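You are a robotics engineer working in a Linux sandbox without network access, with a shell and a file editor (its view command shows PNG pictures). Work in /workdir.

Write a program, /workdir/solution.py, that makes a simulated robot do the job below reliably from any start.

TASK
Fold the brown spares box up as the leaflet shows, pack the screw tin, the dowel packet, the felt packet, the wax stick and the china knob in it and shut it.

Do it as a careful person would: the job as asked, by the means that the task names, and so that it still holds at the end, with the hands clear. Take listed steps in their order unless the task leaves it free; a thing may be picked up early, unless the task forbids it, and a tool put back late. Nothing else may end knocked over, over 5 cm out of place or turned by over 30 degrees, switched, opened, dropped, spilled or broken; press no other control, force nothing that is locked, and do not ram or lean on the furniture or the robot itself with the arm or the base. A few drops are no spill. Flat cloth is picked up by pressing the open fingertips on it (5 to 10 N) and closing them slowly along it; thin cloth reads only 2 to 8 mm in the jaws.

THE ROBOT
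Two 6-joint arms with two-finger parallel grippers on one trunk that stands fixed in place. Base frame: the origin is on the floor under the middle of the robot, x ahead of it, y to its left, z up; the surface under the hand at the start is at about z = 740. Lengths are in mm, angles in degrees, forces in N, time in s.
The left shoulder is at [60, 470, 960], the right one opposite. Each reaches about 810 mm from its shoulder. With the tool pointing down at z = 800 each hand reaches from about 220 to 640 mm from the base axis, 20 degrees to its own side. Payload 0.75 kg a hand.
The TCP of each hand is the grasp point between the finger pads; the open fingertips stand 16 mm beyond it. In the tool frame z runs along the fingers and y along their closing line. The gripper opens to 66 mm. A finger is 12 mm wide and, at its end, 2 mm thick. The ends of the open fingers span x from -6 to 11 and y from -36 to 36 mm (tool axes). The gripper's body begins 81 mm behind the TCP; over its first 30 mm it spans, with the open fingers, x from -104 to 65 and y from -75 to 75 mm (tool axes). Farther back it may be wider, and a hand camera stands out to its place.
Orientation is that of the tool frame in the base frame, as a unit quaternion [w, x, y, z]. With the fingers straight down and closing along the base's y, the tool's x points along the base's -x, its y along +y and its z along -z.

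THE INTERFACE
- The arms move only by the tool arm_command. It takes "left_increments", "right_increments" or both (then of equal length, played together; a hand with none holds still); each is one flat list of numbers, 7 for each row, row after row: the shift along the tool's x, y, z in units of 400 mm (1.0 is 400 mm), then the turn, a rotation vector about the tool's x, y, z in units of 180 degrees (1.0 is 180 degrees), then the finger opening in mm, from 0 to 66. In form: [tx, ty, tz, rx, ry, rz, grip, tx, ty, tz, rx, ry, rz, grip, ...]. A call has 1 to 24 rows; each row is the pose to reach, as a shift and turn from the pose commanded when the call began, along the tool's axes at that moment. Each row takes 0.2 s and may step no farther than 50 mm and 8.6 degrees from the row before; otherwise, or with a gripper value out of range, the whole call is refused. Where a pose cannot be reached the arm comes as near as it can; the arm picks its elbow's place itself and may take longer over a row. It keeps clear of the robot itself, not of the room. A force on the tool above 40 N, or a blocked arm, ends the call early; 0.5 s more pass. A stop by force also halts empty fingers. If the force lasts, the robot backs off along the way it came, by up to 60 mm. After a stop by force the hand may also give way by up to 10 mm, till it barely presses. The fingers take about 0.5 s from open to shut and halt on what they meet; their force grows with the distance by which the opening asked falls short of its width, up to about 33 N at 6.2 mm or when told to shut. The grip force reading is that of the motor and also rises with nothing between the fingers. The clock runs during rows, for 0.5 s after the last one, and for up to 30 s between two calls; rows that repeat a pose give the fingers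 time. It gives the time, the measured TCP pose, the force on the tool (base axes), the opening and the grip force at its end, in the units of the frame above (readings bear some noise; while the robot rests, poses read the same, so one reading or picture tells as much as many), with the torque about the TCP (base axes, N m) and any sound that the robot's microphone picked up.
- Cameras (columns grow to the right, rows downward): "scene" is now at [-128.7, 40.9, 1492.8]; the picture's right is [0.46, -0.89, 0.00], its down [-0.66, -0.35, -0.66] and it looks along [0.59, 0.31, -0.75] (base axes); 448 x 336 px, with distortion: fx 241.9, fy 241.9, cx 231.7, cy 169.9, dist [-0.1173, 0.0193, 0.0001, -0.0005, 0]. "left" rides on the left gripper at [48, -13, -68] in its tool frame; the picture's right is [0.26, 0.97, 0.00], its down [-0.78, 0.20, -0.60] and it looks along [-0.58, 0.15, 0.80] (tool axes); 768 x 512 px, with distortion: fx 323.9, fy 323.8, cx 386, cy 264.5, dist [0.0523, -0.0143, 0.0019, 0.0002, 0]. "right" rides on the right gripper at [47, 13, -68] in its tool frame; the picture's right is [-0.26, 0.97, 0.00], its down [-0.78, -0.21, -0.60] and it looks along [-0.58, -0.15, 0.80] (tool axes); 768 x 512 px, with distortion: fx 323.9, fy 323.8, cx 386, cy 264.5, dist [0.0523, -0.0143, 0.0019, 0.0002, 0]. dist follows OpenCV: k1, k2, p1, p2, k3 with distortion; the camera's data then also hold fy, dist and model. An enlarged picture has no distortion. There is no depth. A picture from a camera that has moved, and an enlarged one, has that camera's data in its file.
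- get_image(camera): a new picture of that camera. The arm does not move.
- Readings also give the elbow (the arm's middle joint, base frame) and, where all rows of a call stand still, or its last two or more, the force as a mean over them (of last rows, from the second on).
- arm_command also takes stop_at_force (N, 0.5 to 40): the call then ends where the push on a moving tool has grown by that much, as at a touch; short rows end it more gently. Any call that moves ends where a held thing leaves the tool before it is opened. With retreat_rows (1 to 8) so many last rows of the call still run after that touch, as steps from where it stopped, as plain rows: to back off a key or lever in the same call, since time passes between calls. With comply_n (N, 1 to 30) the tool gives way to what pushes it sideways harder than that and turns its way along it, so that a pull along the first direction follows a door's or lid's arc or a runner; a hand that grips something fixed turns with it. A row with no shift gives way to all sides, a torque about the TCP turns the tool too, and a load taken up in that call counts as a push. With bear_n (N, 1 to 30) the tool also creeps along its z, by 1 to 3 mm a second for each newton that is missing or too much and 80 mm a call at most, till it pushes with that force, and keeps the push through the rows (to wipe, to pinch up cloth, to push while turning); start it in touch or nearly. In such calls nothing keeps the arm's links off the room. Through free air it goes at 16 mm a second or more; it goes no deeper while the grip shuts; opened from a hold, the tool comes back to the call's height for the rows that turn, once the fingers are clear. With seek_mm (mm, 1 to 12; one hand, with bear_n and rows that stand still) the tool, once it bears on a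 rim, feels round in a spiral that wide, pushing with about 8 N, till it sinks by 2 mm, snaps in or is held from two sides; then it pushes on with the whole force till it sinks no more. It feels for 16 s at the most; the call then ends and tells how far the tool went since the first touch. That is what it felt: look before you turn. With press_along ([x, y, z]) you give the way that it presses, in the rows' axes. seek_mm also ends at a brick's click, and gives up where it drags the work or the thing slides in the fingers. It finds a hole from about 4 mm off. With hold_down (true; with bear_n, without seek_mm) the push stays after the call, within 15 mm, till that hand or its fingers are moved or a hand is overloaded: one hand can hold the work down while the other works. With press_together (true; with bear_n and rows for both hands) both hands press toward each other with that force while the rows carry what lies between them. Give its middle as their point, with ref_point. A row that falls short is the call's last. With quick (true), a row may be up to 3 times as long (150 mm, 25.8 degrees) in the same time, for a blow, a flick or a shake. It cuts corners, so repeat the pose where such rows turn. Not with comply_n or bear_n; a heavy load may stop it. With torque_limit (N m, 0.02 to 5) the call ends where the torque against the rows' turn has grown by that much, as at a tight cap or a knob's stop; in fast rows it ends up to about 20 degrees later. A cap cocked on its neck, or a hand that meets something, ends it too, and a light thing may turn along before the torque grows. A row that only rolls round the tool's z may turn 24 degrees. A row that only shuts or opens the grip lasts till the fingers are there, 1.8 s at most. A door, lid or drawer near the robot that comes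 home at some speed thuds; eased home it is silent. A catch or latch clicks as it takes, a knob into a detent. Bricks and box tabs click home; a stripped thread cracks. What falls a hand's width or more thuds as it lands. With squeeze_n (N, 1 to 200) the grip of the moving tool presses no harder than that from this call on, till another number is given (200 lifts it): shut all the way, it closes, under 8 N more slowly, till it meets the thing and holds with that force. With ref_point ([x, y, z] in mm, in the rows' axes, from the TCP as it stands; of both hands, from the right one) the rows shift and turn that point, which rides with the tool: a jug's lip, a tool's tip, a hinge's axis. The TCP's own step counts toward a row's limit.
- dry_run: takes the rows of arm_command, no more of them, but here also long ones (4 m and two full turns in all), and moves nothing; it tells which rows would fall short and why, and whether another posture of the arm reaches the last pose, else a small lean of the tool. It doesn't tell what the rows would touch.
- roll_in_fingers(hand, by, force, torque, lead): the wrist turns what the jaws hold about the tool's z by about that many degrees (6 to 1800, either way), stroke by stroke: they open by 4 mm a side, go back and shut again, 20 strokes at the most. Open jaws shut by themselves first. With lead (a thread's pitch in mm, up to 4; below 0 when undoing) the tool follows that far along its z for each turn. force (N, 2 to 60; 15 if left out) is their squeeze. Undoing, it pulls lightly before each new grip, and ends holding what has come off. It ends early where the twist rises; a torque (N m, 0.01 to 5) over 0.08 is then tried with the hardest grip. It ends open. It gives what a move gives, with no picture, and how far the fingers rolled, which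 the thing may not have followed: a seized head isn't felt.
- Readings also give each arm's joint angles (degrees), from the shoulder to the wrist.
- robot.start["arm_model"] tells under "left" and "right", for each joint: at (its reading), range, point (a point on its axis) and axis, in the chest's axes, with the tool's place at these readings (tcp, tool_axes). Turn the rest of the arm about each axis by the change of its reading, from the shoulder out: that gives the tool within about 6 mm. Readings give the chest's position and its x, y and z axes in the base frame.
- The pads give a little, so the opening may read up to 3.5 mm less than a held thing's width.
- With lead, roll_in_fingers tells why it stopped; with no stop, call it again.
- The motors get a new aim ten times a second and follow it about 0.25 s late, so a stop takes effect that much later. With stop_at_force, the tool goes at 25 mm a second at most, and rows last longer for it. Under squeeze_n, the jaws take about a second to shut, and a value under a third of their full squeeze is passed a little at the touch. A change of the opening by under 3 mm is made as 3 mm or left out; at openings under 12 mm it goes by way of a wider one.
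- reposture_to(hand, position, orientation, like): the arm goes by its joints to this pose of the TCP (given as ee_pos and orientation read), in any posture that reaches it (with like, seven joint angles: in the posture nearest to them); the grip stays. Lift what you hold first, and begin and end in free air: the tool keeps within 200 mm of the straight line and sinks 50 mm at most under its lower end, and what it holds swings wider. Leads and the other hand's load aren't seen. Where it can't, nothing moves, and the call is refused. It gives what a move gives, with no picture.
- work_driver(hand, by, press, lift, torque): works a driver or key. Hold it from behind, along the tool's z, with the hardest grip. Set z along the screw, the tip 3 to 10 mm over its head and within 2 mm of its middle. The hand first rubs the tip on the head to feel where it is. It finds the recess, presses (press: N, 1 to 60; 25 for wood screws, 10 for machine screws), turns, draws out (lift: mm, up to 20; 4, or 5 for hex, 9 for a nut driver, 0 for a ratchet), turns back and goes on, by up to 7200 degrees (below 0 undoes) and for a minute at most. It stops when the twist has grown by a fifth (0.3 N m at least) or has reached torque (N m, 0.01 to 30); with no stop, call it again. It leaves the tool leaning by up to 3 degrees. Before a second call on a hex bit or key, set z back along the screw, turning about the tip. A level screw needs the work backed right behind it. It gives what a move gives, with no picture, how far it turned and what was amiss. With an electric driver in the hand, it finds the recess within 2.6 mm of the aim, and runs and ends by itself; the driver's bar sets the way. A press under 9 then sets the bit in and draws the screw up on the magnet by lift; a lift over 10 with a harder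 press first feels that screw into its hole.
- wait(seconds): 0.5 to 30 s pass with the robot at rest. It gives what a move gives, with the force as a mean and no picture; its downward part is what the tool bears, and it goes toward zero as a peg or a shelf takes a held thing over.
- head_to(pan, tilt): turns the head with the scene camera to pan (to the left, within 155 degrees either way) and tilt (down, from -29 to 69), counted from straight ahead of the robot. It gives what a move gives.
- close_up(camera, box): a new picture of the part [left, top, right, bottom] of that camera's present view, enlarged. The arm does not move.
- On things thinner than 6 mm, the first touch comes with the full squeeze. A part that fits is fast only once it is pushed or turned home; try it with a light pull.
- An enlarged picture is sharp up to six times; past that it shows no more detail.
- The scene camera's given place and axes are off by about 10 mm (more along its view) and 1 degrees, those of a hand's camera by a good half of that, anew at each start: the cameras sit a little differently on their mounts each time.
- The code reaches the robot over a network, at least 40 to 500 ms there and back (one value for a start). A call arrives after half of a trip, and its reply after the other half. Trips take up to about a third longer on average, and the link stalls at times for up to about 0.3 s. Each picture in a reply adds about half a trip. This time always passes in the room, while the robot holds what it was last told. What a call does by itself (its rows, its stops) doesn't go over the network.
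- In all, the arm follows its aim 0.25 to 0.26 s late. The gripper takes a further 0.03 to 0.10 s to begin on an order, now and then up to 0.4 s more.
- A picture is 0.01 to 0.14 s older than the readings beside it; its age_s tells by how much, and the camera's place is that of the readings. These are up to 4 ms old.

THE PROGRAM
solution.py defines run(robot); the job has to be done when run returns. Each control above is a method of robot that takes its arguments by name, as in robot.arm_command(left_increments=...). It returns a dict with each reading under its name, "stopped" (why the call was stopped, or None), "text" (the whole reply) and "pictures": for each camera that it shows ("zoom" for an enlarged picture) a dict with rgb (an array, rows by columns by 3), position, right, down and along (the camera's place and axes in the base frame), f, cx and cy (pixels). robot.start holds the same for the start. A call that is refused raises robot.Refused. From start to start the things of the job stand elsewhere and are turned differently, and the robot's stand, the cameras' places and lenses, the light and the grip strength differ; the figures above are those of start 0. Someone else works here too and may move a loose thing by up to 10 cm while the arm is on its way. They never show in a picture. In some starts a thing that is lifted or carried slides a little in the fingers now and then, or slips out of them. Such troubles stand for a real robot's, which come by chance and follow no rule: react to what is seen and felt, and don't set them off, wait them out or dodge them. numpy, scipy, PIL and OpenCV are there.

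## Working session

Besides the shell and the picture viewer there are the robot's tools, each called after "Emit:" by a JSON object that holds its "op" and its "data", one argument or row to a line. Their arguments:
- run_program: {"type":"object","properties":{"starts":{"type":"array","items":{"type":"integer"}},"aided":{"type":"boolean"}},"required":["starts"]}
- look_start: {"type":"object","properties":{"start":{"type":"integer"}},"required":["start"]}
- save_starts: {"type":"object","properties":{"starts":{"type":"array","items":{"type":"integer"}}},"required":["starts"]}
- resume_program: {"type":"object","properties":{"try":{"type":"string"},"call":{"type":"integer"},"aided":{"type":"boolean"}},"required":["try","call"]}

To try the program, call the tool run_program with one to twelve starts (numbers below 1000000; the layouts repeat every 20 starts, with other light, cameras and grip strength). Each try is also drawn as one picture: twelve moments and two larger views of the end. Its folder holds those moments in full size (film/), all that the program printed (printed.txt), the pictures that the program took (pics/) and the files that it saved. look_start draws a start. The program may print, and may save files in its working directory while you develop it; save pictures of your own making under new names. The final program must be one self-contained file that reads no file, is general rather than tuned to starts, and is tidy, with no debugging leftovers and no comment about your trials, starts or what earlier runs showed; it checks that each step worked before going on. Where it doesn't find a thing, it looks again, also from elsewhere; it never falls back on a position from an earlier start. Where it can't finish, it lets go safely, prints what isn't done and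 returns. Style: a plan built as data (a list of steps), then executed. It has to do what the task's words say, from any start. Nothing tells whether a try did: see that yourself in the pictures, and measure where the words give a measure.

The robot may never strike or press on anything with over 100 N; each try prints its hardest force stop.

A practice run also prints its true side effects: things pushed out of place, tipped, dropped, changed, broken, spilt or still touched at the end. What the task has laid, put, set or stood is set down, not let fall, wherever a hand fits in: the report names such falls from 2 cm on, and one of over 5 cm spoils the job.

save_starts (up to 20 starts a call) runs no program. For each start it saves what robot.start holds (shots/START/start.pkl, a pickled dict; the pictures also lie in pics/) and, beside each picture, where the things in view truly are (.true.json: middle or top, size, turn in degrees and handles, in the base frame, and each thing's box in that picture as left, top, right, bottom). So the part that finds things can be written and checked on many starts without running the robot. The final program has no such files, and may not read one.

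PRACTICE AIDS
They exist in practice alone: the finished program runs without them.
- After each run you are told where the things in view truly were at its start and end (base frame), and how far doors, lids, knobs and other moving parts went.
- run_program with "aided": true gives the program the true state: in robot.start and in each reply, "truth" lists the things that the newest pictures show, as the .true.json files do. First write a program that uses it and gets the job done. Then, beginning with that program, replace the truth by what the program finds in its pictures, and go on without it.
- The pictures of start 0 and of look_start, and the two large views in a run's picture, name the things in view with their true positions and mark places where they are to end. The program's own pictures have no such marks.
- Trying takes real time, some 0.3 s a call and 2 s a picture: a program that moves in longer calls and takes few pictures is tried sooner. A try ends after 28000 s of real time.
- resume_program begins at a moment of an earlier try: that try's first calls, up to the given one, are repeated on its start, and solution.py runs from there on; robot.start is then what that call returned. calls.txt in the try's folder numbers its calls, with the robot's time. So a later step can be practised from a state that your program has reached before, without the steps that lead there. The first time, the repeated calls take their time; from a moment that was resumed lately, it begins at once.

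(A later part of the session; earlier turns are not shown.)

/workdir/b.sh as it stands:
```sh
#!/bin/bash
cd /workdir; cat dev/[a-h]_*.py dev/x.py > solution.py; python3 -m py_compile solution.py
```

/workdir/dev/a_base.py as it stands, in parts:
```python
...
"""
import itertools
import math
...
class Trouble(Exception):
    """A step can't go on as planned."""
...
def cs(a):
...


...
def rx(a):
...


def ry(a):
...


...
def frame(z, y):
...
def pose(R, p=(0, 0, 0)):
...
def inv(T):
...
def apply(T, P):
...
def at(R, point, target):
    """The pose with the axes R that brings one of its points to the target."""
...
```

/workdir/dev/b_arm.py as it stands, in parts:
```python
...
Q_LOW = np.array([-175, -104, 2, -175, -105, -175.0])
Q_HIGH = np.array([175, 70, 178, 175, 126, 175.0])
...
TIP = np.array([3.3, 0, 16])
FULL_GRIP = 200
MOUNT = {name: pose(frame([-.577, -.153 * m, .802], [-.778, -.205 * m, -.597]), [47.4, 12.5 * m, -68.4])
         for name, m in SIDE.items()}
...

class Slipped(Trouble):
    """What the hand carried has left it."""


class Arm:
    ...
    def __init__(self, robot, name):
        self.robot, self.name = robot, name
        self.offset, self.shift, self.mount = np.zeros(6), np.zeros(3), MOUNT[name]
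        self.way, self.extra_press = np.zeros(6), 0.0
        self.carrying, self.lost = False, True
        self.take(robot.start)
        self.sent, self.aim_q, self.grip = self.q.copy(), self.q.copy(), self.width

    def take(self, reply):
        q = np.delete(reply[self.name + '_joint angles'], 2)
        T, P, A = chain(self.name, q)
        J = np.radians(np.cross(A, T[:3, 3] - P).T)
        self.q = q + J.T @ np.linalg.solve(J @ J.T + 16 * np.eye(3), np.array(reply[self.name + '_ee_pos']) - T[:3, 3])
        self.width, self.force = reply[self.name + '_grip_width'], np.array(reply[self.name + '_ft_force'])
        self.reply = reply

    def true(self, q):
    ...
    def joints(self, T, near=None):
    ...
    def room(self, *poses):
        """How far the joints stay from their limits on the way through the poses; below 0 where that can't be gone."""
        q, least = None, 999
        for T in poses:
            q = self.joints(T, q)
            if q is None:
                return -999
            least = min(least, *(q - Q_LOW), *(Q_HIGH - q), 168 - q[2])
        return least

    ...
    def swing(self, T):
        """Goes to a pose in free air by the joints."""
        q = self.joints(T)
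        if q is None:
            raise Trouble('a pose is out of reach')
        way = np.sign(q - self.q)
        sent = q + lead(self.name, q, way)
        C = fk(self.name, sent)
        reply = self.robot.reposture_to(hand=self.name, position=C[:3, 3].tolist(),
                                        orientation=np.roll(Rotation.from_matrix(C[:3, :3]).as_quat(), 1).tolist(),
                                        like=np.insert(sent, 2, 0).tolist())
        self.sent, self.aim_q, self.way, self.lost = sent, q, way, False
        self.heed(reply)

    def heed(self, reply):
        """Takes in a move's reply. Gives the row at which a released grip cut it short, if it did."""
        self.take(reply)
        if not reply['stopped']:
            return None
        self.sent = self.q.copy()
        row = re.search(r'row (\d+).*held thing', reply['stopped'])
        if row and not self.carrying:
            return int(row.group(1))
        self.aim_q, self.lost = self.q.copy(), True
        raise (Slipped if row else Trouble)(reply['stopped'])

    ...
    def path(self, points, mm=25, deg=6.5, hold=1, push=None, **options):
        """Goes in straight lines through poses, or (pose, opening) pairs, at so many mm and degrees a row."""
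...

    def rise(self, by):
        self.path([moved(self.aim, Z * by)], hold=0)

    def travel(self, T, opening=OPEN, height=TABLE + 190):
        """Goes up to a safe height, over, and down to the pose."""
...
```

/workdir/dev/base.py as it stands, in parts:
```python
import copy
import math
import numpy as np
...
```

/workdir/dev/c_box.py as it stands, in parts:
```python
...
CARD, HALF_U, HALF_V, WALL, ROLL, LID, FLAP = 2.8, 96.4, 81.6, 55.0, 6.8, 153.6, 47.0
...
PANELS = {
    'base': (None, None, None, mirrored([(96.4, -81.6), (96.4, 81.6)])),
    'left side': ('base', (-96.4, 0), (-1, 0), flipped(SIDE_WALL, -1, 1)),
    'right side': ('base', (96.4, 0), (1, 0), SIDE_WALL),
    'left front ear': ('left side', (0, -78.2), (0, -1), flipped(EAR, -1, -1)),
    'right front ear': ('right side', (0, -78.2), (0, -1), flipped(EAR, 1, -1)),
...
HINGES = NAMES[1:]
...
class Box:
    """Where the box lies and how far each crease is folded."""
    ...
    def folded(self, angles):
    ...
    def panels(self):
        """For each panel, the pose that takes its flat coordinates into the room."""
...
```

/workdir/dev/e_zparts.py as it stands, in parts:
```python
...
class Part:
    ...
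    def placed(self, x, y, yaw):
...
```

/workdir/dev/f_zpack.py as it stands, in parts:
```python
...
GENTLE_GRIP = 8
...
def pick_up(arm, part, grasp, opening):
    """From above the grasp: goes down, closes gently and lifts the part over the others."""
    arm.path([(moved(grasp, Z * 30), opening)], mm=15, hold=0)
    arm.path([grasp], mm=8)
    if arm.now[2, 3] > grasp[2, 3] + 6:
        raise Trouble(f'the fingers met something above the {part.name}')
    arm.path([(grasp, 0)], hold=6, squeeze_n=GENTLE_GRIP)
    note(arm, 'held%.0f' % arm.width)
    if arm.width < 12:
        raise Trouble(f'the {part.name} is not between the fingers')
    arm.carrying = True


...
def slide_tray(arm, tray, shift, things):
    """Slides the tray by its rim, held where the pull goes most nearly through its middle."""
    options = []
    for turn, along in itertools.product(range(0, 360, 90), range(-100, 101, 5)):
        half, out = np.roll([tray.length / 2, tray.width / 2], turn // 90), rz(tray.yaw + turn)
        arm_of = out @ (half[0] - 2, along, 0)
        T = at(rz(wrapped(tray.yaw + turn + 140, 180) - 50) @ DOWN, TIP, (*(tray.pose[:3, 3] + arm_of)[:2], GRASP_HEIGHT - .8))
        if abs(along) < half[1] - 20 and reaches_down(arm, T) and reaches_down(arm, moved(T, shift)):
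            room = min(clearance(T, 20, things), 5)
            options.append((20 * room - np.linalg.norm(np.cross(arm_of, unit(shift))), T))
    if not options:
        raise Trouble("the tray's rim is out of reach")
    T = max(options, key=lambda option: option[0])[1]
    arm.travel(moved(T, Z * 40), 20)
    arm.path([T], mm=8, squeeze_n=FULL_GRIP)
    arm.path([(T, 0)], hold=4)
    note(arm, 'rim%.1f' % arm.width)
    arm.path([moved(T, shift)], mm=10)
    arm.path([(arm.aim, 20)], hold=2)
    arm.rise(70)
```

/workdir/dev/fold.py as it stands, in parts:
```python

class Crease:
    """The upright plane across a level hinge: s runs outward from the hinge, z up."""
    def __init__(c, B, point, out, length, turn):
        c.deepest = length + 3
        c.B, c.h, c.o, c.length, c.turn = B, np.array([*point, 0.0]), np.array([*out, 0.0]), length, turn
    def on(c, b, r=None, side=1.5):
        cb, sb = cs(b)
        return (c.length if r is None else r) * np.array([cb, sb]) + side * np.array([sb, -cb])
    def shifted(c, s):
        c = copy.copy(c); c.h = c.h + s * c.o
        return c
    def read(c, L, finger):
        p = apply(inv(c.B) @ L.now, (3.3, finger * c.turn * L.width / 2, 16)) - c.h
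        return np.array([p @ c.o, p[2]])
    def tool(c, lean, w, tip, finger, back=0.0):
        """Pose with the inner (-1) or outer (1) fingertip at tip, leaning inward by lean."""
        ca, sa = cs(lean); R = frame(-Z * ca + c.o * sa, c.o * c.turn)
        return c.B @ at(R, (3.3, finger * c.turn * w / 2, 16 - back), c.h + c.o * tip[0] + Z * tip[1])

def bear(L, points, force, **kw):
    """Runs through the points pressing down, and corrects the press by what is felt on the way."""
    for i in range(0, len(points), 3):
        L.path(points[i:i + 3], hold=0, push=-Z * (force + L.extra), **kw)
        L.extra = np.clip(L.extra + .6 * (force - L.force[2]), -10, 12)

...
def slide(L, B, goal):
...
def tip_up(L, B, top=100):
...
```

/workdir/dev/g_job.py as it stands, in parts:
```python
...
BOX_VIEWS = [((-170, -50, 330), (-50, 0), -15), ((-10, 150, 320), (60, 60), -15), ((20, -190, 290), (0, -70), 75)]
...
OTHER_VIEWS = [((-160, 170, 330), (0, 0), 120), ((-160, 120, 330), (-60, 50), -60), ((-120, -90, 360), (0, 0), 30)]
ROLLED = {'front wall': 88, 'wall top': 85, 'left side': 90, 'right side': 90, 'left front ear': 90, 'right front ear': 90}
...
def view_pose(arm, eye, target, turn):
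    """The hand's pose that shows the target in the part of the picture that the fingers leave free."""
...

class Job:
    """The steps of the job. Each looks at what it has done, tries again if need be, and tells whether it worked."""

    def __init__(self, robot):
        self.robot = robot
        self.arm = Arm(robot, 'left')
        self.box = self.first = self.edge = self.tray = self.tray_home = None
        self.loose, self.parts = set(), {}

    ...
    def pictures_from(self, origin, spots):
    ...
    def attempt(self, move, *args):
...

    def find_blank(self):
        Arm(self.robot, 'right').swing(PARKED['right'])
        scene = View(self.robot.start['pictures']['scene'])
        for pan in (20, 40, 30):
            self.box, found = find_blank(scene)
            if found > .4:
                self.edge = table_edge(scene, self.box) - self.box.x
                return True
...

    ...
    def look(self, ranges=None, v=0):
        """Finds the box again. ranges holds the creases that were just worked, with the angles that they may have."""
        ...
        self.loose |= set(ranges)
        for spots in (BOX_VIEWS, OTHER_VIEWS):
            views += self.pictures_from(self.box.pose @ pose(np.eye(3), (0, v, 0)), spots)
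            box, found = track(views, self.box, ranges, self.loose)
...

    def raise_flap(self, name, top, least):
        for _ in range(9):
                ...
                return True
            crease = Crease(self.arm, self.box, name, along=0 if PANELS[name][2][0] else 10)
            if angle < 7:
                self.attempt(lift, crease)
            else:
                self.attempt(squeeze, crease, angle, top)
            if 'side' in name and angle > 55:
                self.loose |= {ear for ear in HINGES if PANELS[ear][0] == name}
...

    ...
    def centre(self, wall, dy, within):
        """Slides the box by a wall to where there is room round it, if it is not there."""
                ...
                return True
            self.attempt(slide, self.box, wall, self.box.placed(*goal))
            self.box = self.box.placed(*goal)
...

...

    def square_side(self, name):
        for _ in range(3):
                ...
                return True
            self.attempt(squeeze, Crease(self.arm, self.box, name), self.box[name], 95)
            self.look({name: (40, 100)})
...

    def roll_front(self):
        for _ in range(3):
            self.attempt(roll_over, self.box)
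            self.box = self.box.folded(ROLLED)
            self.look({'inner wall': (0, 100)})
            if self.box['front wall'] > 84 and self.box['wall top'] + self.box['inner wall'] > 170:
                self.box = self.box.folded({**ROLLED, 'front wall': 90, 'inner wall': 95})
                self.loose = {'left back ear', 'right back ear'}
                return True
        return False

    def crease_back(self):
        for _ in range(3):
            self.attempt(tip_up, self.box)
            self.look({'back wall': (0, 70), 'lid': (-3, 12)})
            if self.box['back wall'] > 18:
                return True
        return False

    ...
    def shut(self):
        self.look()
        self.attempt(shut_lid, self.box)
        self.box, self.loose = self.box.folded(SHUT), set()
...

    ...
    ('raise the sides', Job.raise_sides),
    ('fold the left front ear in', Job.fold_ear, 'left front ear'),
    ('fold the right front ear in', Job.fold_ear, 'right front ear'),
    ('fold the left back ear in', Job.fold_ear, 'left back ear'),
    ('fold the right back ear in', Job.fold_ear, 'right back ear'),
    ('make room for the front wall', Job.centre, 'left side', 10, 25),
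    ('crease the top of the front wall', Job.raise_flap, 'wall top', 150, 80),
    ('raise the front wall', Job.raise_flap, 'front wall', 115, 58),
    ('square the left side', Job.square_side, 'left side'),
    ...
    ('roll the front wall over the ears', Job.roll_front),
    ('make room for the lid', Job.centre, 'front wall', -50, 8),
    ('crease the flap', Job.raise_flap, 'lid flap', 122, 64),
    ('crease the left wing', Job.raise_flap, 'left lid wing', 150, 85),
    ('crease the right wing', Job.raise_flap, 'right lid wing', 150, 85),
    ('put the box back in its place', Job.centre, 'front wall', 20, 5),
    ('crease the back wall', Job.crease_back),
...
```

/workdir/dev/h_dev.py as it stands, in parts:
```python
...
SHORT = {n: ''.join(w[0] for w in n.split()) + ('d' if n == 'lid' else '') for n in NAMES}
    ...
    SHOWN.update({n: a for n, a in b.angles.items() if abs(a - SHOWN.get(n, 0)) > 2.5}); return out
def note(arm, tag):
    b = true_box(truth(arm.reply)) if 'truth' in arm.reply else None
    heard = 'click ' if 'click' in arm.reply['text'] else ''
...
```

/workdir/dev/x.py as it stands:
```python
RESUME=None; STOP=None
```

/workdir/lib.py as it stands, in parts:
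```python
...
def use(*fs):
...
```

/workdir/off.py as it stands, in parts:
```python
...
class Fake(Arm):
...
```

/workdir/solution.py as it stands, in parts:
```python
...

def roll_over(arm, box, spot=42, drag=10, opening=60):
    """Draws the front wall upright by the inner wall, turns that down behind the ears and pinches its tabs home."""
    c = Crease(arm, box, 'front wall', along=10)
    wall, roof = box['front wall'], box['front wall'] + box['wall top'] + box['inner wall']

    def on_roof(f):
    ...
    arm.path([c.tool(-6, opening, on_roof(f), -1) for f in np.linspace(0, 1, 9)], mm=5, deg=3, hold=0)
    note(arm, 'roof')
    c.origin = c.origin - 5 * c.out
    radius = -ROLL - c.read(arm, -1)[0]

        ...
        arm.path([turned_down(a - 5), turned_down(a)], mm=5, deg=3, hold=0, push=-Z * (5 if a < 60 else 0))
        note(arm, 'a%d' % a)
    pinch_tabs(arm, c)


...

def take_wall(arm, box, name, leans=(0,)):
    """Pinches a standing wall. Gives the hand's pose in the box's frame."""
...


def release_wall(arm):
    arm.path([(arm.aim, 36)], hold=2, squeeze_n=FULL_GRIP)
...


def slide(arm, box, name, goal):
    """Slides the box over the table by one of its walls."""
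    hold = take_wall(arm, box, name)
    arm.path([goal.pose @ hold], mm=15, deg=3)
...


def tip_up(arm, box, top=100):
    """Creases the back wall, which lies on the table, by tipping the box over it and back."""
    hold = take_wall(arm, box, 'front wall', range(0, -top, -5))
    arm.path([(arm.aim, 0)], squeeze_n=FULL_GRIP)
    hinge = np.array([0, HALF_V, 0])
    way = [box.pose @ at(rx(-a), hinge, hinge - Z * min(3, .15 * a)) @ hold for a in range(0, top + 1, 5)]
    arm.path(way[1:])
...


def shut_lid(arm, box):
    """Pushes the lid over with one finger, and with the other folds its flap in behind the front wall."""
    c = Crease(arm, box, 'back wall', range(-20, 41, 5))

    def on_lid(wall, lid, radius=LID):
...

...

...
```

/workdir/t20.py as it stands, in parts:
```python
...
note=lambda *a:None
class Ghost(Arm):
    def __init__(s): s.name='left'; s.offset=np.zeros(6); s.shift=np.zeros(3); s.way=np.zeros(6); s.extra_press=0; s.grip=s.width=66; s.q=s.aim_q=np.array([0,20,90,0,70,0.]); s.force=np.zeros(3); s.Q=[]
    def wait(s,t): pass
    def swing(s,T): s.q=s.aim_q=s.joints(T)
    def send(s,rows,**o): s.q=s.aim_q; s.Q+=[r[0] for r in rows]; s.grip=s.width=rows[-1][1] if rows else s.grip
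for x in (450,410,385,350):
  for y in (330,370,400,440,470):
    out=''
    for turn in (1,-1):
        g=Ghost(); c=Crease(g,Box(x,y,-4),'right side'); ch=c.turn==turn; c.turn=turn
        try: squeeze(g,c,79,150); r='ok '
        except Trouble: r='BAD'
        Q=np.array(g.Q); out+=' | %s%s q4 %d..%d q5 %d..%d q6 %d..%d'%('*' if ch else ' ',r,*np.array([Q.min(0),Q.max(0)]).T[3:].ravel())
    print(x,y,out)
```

View /workdir/v/m.png

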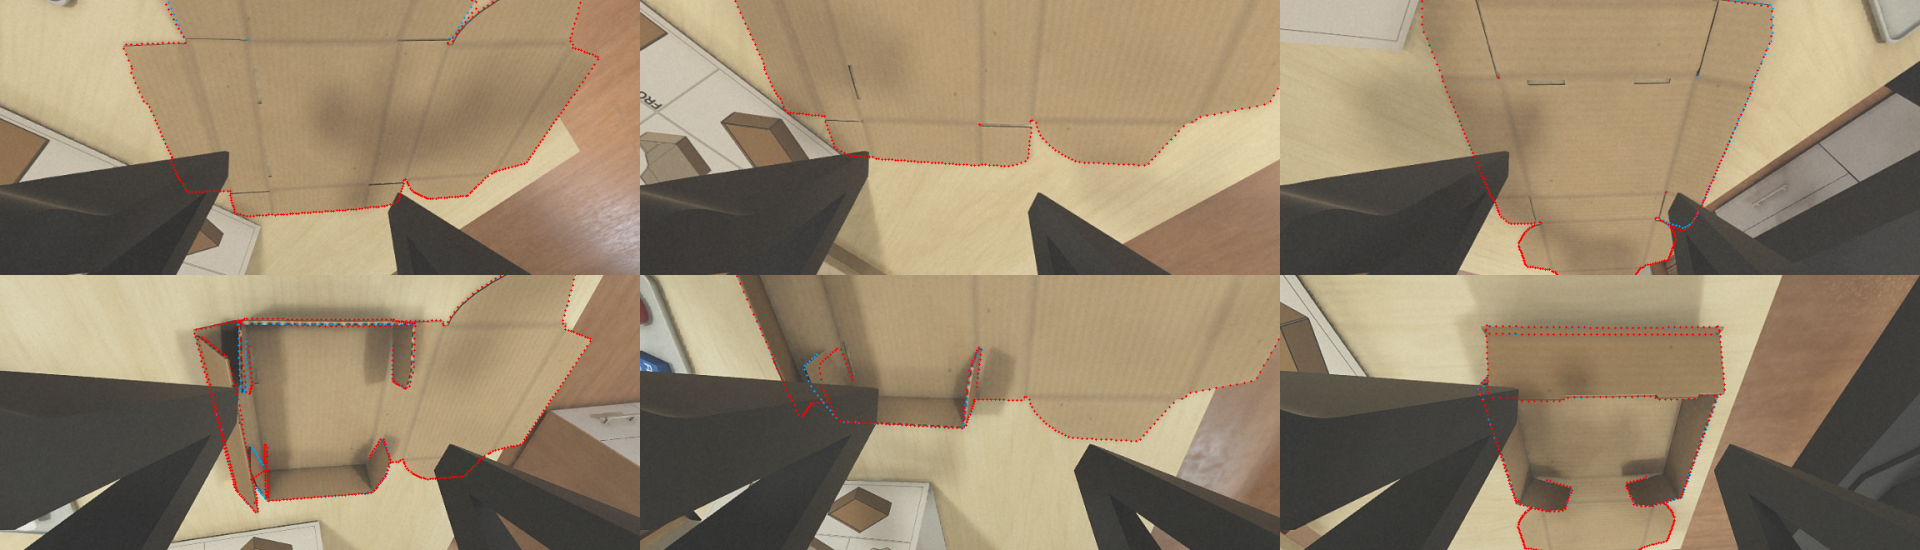

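```bash
cd /workdir; python3 - <<'EOF'
s=open('dev/b_arm.py').read()
s=s.replace("""        self.carrying, self.lost = False, True
""","""        self.carrying, self.clicks = False, 0
""").replace("self.sent, self.aim_q, self.way, self.lost = sent, q, way, False","self.sent, self.aim_q, self.way = sent, q, way").replace("self.aim_q, self.lost = self.q.copy(), True","self.aim_q = self.q.copy()")
s=s.replace("""        self.reply = reply
""","""        self.clicks += 'click' in reply['text']
        self.reply = reply
""")
s=s.replace("""            least = min(least, *(q - Q_LOW), *(Q_HIGH - q), 168 - q[2])
""","""            least = min(least, margin(q))
""").replace("""class Slipped(""","""def margin(q):
    return min(*(q - Q_LOW), *(Q_HIGH - q), 168 - q[2])


class Slipped(""")
s=s.rstrip('\n')+'''


class Ghost(Arm):
    """A stand-in for an arm that goes through a move in thought only."""

    def __init__(self, arm):
        vars(self).update(vars(arm), robot=None, least=999)

    def wait(self, seconds):
        pass

    def swing(self, T):
        self.q = self.aim_q = self.joints(T)
        if self.room(T) < 0:
            raise Trouble('a pose is out of reach')

    def send(self, rows, **options):
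        self.q = self.aim_q
        for q, self.grip in rows:
            self.least, self.width = min(self.least, margin(q)), self.grip

    def rehearse(self, move, *args):
        """How far the joints would stay from their limits; below 0 where the move can't be made."""
        try:
            move(self, *args)
        except Trouble:
            return -999
        return self.least


'''
open('dev/b_arm.py','w').write(s)

s=open('dev/f_fold.py').read()
a=s.index('class Crease:'); b=s.index('    def read(')
s=s[:a]+'''class Crease:
    """The upright plane across a crease that lies on the table: s runs outward from the crease, z up.

    The hand closes in that plane, turned either way round (1 or -1) and tilted out of it by some degrees.
    """

    def __init__(self, box, name, turn, tilt):
        _, point, way, outline = PANELS[name]
        self.box, self.name, self.turn, self.tilt = box, name, turn, tilt
        self.length = {'wall top': 60.2, 'front wall': 56.4 + ROLL * cs(box['wall top'])[0]}.get(
            name, ((np.array(outline) - point) @ way).max())
        self.deepest = 45 if name == 'wall top' else self.length + 3
        self.out = box.pose[:3, :3] @ (*way, 0)
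        self.origin = apply(box.pose, (point[0], 222 if 'wing' in name else point[1], 5 * abs(cs(tilt)[1])))
        if name in ('wall top', 'front wall', 'lid flap'):
            self.origin += 10 * turn * np.cross(Z, self.out)

    def tool(self, lean, opening, tip, finger):
        """The pose with the inner (-1) or outer (1) fingertip at tip, the hand leaning inward."""
        c, s = cs(lean)
        return at(frame(s * self.out - c * Z, self.out * self.turn) @ ry(self.tilt), TIP + Y * finger * self.turn * opening / 2,
                  self.origin + self.out * tip[0] + Z * tip[1])

'''+s[b:]
s=s.replace('''def roll_over(arm, box, spot=42, drag=10, opening=60):''','''def roll_over(arm, c, spot=42, drag=10, opening=60):''')
s=s.replace('''    c = Crease(arm, box, 'front wall', along=10)
    wall, roof = box['front wall'], box['front wall'] + box['wall top'] + box['inner wall']
''','''    wall = c.box['front wall']
    roof = wall + c.box['wall top'] + c.box['inner wall']
''')
s=s.replace('''    c.origin = c.origin - 5 * c.out
    radius''','''    c = copy.copy(c)
    c.origin = c.origin - 5 * c.out
    radius''')
for t in ("    note(arm, 'roof')\n","        note(arm, 'a%d' % a)\n"): s=s.replace(t,'')
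a=s.index('def take_wall('); b=s.index('def release_wall(')
s=s[:a]+'''def press_roll(arm, c):
    """Presses on top of the double wall, so that its tabs drop all the way into their slots."""
    spot = np.array([-ROLL + 1.5, WALL + CARD])
    arm.travel(c.tool(0, 0, spot + [0, 25], 1), 0)
    arm.path([c.tool(0, 0, spot + [0, 2], 1)], mm=6, hold=0, squeeze_n=FULL_GRIP)
    arm.path([c.tool(0, 0, spot - [0, 1], 1)], mm=2, push=-Z * 14, hold=4)
    note(arm, 'press')
    arm.rise(40)


def take_wall(arm, c):
    """Pinches a standing wall. Gives the hand's pose in the box's frame."""
    middle = -ROLL / 2 if c.name == 'front wall' else 0
    over = middle + 40 * cs(c.box[c.name])[0]
    arm.travel(c.tool(0, 0, (over, 75), 1), 40)
    arm.path([c.tool(0, 0, (over, 25), 1)], mm=12, hold=0)
    arm.path([(c.tool(0, 0, (middle, 25), 1), 0)], hold=5, squeeze_n=12)
    note(arm, 'wall%.0f' % arm.width)
    arm.wait(1)
    note(arm, 'wall%.0f' % arm.width)
    if arm.width > 14:
        raise Trouble(f'the {c.name} is not between the fingers')
    return inv(c.box.pose) @ arm.aim


'''+s[b:]
s=s.replace("def slide(arm, box, name, goal):","def slide(arm, c, goal):").replace("take_wall(arm, box, name)","take_wall(arm, c)")
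s=s.replace("def tip_up(arm, box, top=100):","def tip_up(arm, c, top=100):").replace("take_wall(arm, box, 'front wall', range(0, -top, -5))","take_wall(arm, c)").replace("way = [box.pose @ at(rx(-a)","way = [c.box.pose @ at(rx(-a)")
s=s.replace("def shut_lid(arm, box):","def shut_lid(arm, c):").replace("""    c = Crease(arm, box, 'back wall', range(-20, 41, 5))
""","""    box = c.box
""")
open('dev/f_fold.py','w').write(s)
s=open('dev/a_base.py').read().replace("import itertools","import copy\nimport itertools"); open('dev/a_base.py','w').write(s)

s=open('dev/g_job.py').read()
s=s.replace('''    def find_blank(self):''','''    def work(self, move, name, *args):
        """Makes a move across a crease, with the hand set as suits the arm's joints best."""
        best, crease = -99, None
        for tilt, turn in itertools.product((0, 5, -5, 10, -10), (1, -1)):
            if best < 25 - 1.5 * abs(tilt):
                trial = Crease(self.box, name, turn, tilt)
                score = min(25, Ghost(self.arm).rehearse(move, trial, *args)) - 1.5 * abs(tilt)
                if score > best:
                    best, crease = score, trial
        if crease:
            stance(crease, best)
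            self.attempt(move, crease, *args)
        else:
            print(f'The {name} is out of reach')

    def find_blank(self):''')
s=s.replace('''            crease = Crease(self.arm, self.box, name, along=0 if PANELS[name][2][0] else 10)
            if angle < 7:
                self.attempt(lift, crease)
            else:
                self.attempt(squeeze, crease, angle, top)
''','''            if angle < 7:
                self.work(lift, name)
            else:
                self.work(squeeze, name, angle, top)
''')
s=s.replace("self.attempt(slide, self.box, wall, self.box.placed(*goal))","self.work(slide, wall, self.box.placed(*goal))")
s=s.replace("self.attempt(squeeze, Crease(self.arm, self.box, name), self.box[name], 95)","self.work(squeeze, name, self.box[name], 95)")
s=s.replace("self.attempt(tip_up, self.box)","self.work(tip_up, 'front wall')").replace("self.attempt(shut_lid, self.box)","self.work(shut_lid, 'back wall')")
a=s.index("    def roll_front"); b=s.index("    def crease_back")
s=s[:a]+'''    def roll_front(self):
        """Rolls the front wall over. It is fast when it stays upright and its tabs have clicked."""
        clicks = self.arm.clicks
        for _ in range(4):
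            self.work(roll_over, 'front wall')
            self.box = self.box.folded({**ROLLED, 'inner wall': 95})
            self.look({'front wall': (50, 92), 'inner wall': (0, 100)})
            if self.box['front wall'] > 84:
                self.box = self.box.folded({**ROLLED, 'front wall': 90, 'inner wall': 95})
                self.work(press_roll, 'front wall')
                if self.arm.clicks > clicks:
                    break
                self.look()
        self.loose = {'left back ear', 'right back ear'}
        return self.box['front wall'] > 84

'''+s[b:]
s=s.replace('''        for spots in (BOX_VIEWS, OTHER_VIEWS):
            views += self.pictures_from(self.box.pose @ pose(np.eye(3), (0, v, 0)), spots)''','''        for name in list(ranges)[:1]:
            views += itertools.islice(self.pictures_from(self.box.pose, views_of(self.box, name)), 1)
        for spots in (BOX_VIEWS, OTHER_VIEWS):
            views += self.pictures_from(self.box.pose @ pose(np.eye(3), (0, v, 0)), spots)''')
s=s.replace('''class Job:''','''def views_of(box, name):
    """Views from outside that show best how far a panel is folded, the best one first."""
    _, _, way, outline = PANELS[name]
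    middle = apply(inv(box.pose) @ box.panels()[name], (*np.mean(outline, 0), 0))
    for lean, turn in itertools.product((28, 15, 0), (-15, 165) if way[0] else (75, -105)):
        back = np.array([*(np.array(way) * cs(lean)[1]), cs(lean)[0]])
        yield middle + 270 * back, (middle - middle[2] * back)[:2], turn


class Job:''')
s=s.replace("""    ('fold the left front ear in', Job.fold_ear, 'left front ear'),
    ('fold the right front ear in', Job.fold_ear, 'right front ear'),
    ('fold the left back ear in', Job.fold_ear, 'left back ear'),
    ('fold the right back ear in', Job.fold_ear, 'right back ear'),
""","""    ('fold the left back ear in', Job.fold_ear, 'left back ear'),
    ('fold the right back ear in', Job.fold_ear, 'right back ear'),
    ('fold the left front ear in', Job.fold_ear, 'left front ear'),
    ('fold the right front ear in', Job.fold_ear, 'right front ear'),
""")
open('dev/g_job.py','w').write(s)
s=open('dev/h_dev.py').read()
s=s.replace("def note(arm, tag):\n","def stance(c, best):\n    if c.tilt or best < 15: print('[t%d m%.0f]' % (c.tilt, best + 1.5 * abs(c.tilt)), end='')\ndef note(arm, tag):\n    if arm.robot is None: return\n")
open('dev/h_dev.py','w').write(s)
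EOF
grep -n "cross(Z, self.out)" dev/f_fold.py; python3 - <<'EOF'
from off import *; use('f_fold.py','g_job.py')
c=Crease(Box(450,400,0),'front wall',1,0); print(c.origin,c.tool(0,0,(0,0),1)[:3,0])
A=Fake(dict(hand='left',offset=np.zeros(6),shift=np.zeros(3),mount=MOUNT['left'],q=None,width=66))
for b in (Box(450,400,0),Box(469,388,36),Box(413,380,-29),Box(470,330,0)):
  out=[]
  for n in HINGES:
    for i,(e,t,y) in enumerate(views_of(b,n)):
        if A.room(view_pose(A,apply(b.pose,e),apply(b.pose,(*t,0)),y+b.yaw))>3: break
    else: i=9
    out.append(f'{SHORT[n]}{i}')
  print(*out)
EOF
echo "RESUME=('086_start7',7); STOP=8; VERBOSE+=['wall']" > dev/x.py; ./b.sh
```

```text
18:            self.origin += 10 * turn * np.cross(Z, self.out)Traceback (most recent call last):
  File "<stdin>", line 1, in <module>
  File "/workdir/lib.py", line 4, in use
    for f in fs: exec(compile(open('/workdir/dev/'+f).read(),f,'exec'),g)
                 ~~~~^^^^^^^^^^^^^^^^^^^^^^^^^^^^^^^^^^^^^^^^^^^^^^^^^^^^
  File "g_job.py", line 318, in <module>
NameError: name 'SPOTS' is not defined
```

Emit:
{"op": "resume_program", "data": {
  "try": "086_start7",
  "call": 500,
  "aided": true
}}

```text
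start 7: the program ran to its end; ended at 798 s after 21 calls; force stops 0; side effects: none; picture: runs/087_start7/film.png
truly, at the start (base frame, mm): brown spares box middle [423.0, 401.0, 741.0], turned 30.0 degrees; screw tin middle [457.0, 99.0, 753.0], turned -93.0 degrees; brown spares box inside top [423.0, 403.0, 743.0], turned 30.0 degrees; dowel packet middle [363.0, 80.0, 753.0], turned -87.0 degrees; felt packet middle [450.0, 15.0, 752.0], turned -101.0 degrees; wax stick middle [357.0, -36.0, 752.0], turned -98.0 degrees; china knob middle [447.0, -63.0, 756.0], turned -93.0 degrees; brown spares box back wall middle [369.0, 496.0, 741.0], turned to -0.0 degrees (shut 90.0, open 0.0); brown spares box left back ear middle [262.0, 432.0, 741.0], turned to 0.0 degrees (shut 90.0, open 0.0); brown spares box left side middle [316.0, 339.0, 741.0], turned to 0.0 degrees (shut 90.0, open 0.0); brown spares box right back ear middle [477.0, 556.0, 741.0], turned to 0.0 degrees (shut 90.0, open 0.0); brown spares box right side middle [531.0, 463.0, 741.0], turned to -0.0 degrees (shut 90.0, open 0.0); brown spares box lid middle [317.0, 586.0, 741.0], turned to -0.0 degrees (shut 90.0, open 0.0); brown spares box front wall middle [478.0, 306.0, 741.0], turned to -0.0 degrees (shut 90.0, open 0.0); brown spares box left lid wing middle [217.0, 532.0, 741.0], turned to 0.0 degrees (shut 90.0, open 0.0); brown spares box left front ear middle [370.0, 246.0, 741.0], turned to -0.0 degrees (shut 90.0, open 0.0)
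truly, at the end (base frame, mm): brown spares box middle [451.0, 412.0, 742.0], turned 0.0 degrees; screw tin middle [457.0, 99.0, 753.0], turned -93.0 degrees; brown spares box inside top [451.0, 414.0, 743.0], turned 0.0 degrees; dowel packet middle [363.0, 80.0, 753.0], turned -87.0 degrees; felt packet middle [450.0, 15.0, 752.0], turned -101.0 degrees; wax stick middle [357.0, -36.0, 752.0], turned -98.0 degrees; china knob middle [447.0, -63.0, 756.0], turned -93.0 degrees; brown spares box right front ear middle [534.0, 317.0, 775.0], turned to 54.4 degrees (shut 90.0, open 0.0); brown spares box left front ear middle [376.0, 316.0, 771.0], turned to 54.5 degrees (shut 90.0, open 0.0); brown spares box wall top middle [451.0, 272.0, 742.0], turned to -0.0 degrees (shut 90.0, open 0.0); brown spares box front wall middle [451.0, 303.0, 742.0], turned to 0.0 degrees (shut 90.0, open 0.0); brown spares box inner wall middle [451.0, 241.0, 742.0], turned to 0.0 degrees (shut 90.0, open 0.0); brown spares box right side middle [556.0, 412.0, 768.0], turned to 71.1 degrees (shut 90.0, open 0.0); brown spares box left side middle [352.0, 411.0, 769.0], turned to 84.8 degrees (shut 90.0, open 0.0); brown spares box right back ear middle [528.0, 495.0, 777.0], turned to 81.5 degrees (shut 90.0, open 0.0); brown spares box left back ear middle [380.0, 492.0, 772.0], turned to 85.4 degrees (shut 90.0, open 0.0)
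truly, parts that move: brown spares box back wall turns from 90 (shut) to 0 (open) degrees: -0 at the start, -0 to 0.1 on the way, -0 at the end; brown spares box left back ear turns from 90 (shut) to 0 (open) degrees: 0 at the start, -27.9 to 145.9 on the way, 85.4 at the end; brown spares box left side turns from 90 (shut) to 0 (open) degrees: 0 at the start, 0 to 146.8 on the way, 84.8 at the end; brown spares box right back ear turns from 90 (shut) to 0 (open) degrees: 0 at the start, -16.2 to 141.8 on the way, 81.5 at the end; brown spares box right side turns from 90 (shut) to 0 (open) degrees: -0 at the start, -0 to 143.7 on the way, 71.1 at the end; brown spares box lid turns from 90 (shut) to 0 (open) degrees: -0 at the start, -0.1 to 0.2 on the way, 0 at the end; brown spares box front wall turns from 90 (shut) to 0 (open) degrees: -0 at the start, -0.1 to 0.1 on the way, 0 at the end; brown spares box left lid wing turns from 90 (shut) to 0 (open) degrees: 0 at the start, 0 to 0.1 on the way, 0.1 at the end

7@500 
  wall15 w15 F [-2 -1  1] B 482 491 3  (ls=78) 
  wall2 w2 F [-2  0  2] B 480 491 3  (ls=90) >ls=84| 
8@521
```

```bash
cd /workdir; python3 - <<'EOF'
s=open('dev/b_arm.py').read()
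s=s.replace('''    def rise(self, by):''','''    def close(self, T, force):
        """Shuts the fingers at a pose and waits till they have come to rest."""
        self.path([(T, 0)], hold=4, squeeze_n=force)
        for _ in range(8):
            before = self.width
            self.wait(.5)
            if before - self.width < .4:
                break

    def rise(self, by):''')
open('dev/b_arm.py','w').write(s)
s=open('dev/f_fold.py').read()
s=s.replace('''    arm.path([(c.tool(0, 0, (middle, 25), 1), 0)], hold=5, squeeze_n=12)
    note(arm, 'wall%.0f' % arm.width)
    arm.wait(1)
    note(arm, 'wall%.0f' % arm.width)
''','''    arm.close(c.tool(0, 0, (middle, 25), 1), 12)
''')
open('dev/f_fold.py','w').write(s)
s=open('dev/f_zpack.py').read()
s=s.replace("arm.path([(grasp, 0)], hold=6, squeeze_n=GENTLE_GRIP)","arm.close(grasp, GENTLE_GRIP)").replace("arm.path([(T, 0)], hold=4)","arm.close(T, FULL_GRIP)")
open('dev/f_zpack.py','w').write(s)
s=open('dev/g_job.py').read()
a=s.index("    def raise_flap"); b=s.index("    def square_side")
s=s[:a]+'''    def centre(self, dy, within):
        """Slides the box by a standing wall to where there is room round it, if it has strayed from there."""
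        walls = ['front wall'] if self.box['inner wall'] > 80 else [w for w in ('left side', 'right side') if self.box[w] > 58]
        goal = (self.edge + 180, self.first.y + dy, 0)
        for _ in range(3 * bool(walls)):
            if math.dist(goal[:2], (self.box.x, self.box.y)) < within and abs(self.box.yaw) < 3 + within / 6:
                return True
            self.work(slide, walls[0], self.box.placed(*goal))
            self.box = self.box.placed(*goal)
            self.look()
        return False

    def raise_flap(self, name, top, least):
        """Folds a panel toward top, over and over, till it springs back no farther than to least."""
        for _ in range(10):
            if self.box[name] >= least:
                return True
            self.centre(-50 if 'lid' in name else 10, 30)
            if self.box[name] < 7:
                self.work(lift, name)
            else:
                self.work(squeeze, name, self.box[name], top)
            if 'side' in name and self.box[name] > 45:
                self.loose |= {ear for ear in HINGES if PANELS[ear][0] == name}
            self.look({name: (-3, 100)}, 190 if 'lid' in name else 0)
        return self.box[name] >= least - 5

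    def raise_sides(self):
        """Begins with the side that has the more room for the hand."""
        order = ('left side', 'right side')[::1 if self.box.x - self.edge > 180 else -1]
        return all(self.raise_flap(name, 150, 79) for name in order) and self.centre(10, 20)

    def fold_ear(self, name):
        for _ in range(4):
            if self.box[name] >= 74:
                return True
            self.centre(10, 60)
            self.attempt(sweep_ear, self.box, name)
            self.look({name: (-12, 110)})
        return self.box[name] >= 50

'''+s[b:]
s=s.replace("""    ('make room for the front wall', Job.centre, 'left side', 10, 25),
""","").replace("""    ('make room for the lid', Job.centre, 'front wall', -50, 8),
""","").replace("Job.centre, 'front wall', 20, 5)","Job.centre, 20, 14)")
open('dev/g_job.py','w').write(s)
EOF
python3 - <<'EOF'
from off import *; use('f_fold.py','f_zpack.py','g_job.py')
A=Fake(dict(hand='left',offset=np.zeros(6),shift=np.zeros(3),mount=MOUNT['left'],q=None,width=66))
for b in (Box(450,400,0),Box(469,388,36),Box(413,380,-29),Box(470,330,0)):
  out=[]
  for n in HINGES:
    for i,(e,t,y) in enumerate(views_of(b,n)):
        if A.room(view_pose(A,apply(b.pose,e),apply(b.pose,(*t,0)),y+b.yaw))>3: break
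    else: i=9
    out.append(f'{SHORT[n]}{i}')
  print(*out)
EOF
echo "RESUME=None; STOP=None" > dev/x.py; ./b.sh
```

```text
ls0 rs9 lfe0 rfe2 lbe0 rbe0 fw0 wt0 iw0 bw0 ld0 llw0 rlw3 lf1
ls0 rs3 lfe0 rfe4 lbe0 rbe0 fw2 wt2 iw4 bw0 ld0 llw0 rlw2 lf0
ls0 rs3 lfe0 rfe0 lbe0 rbe1 fw0 wt0 iw0 bw0 ld1 llw0 rlw3 lf3
ls0 rs9 lfe0 rfe4 lbe0 rbe0 fw0 wt0 iw2 bw0 ld0 llw0 rlw3 lf0
```

```bash
cd /workdir && ls && wc -l dev/*.py && cat b.sh && cat dev/x.py
```

```text
__pycache__
b.sh
calls.sh
dev
flat.pkl
flat2.pkl
geo.py
lib.py
mont.py
off.py
old
pics
rect.py
rect2.py
runs
shots
solution.py
start0
t1.py
t10.py
t11.py
t12.py
t13.py
t14.py
t15.py
t16.py
t17.py
t18.py
t19.py
t2.py
t20.py
t3.py
t4.py
t5.py
t6.py
t7.py
t8.py
t9.py
tab.py
v
zm.sh
   128 dev/a_base.py
    85 dev/aid.py
   118 dev/arm.py
   264 dev/b_arm.py
    49 dev/base.py
    81 dev/box.py
   114 dev/c_box.py
   141 dev/d_see.py
     7 dev/e1.py
   151 dev/e_track.py
   127 dev/e_zparts.py
   289 dev/f_fold.py
   128 dev/f_zpack.py
   218 dev/fold.py
   326 dev/g_job.py
    99 dev/h_dev.py
    50 dev/kin.py
    76 dev/vis.py
     1 dev/x.py
  2452 total
#!/bin/bash
cd /workdir; cat dev/[a-h]_*.py dev/x.py > solution.py; python3 -m py_compile solution.py
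RESUME=None; STOP=None
```

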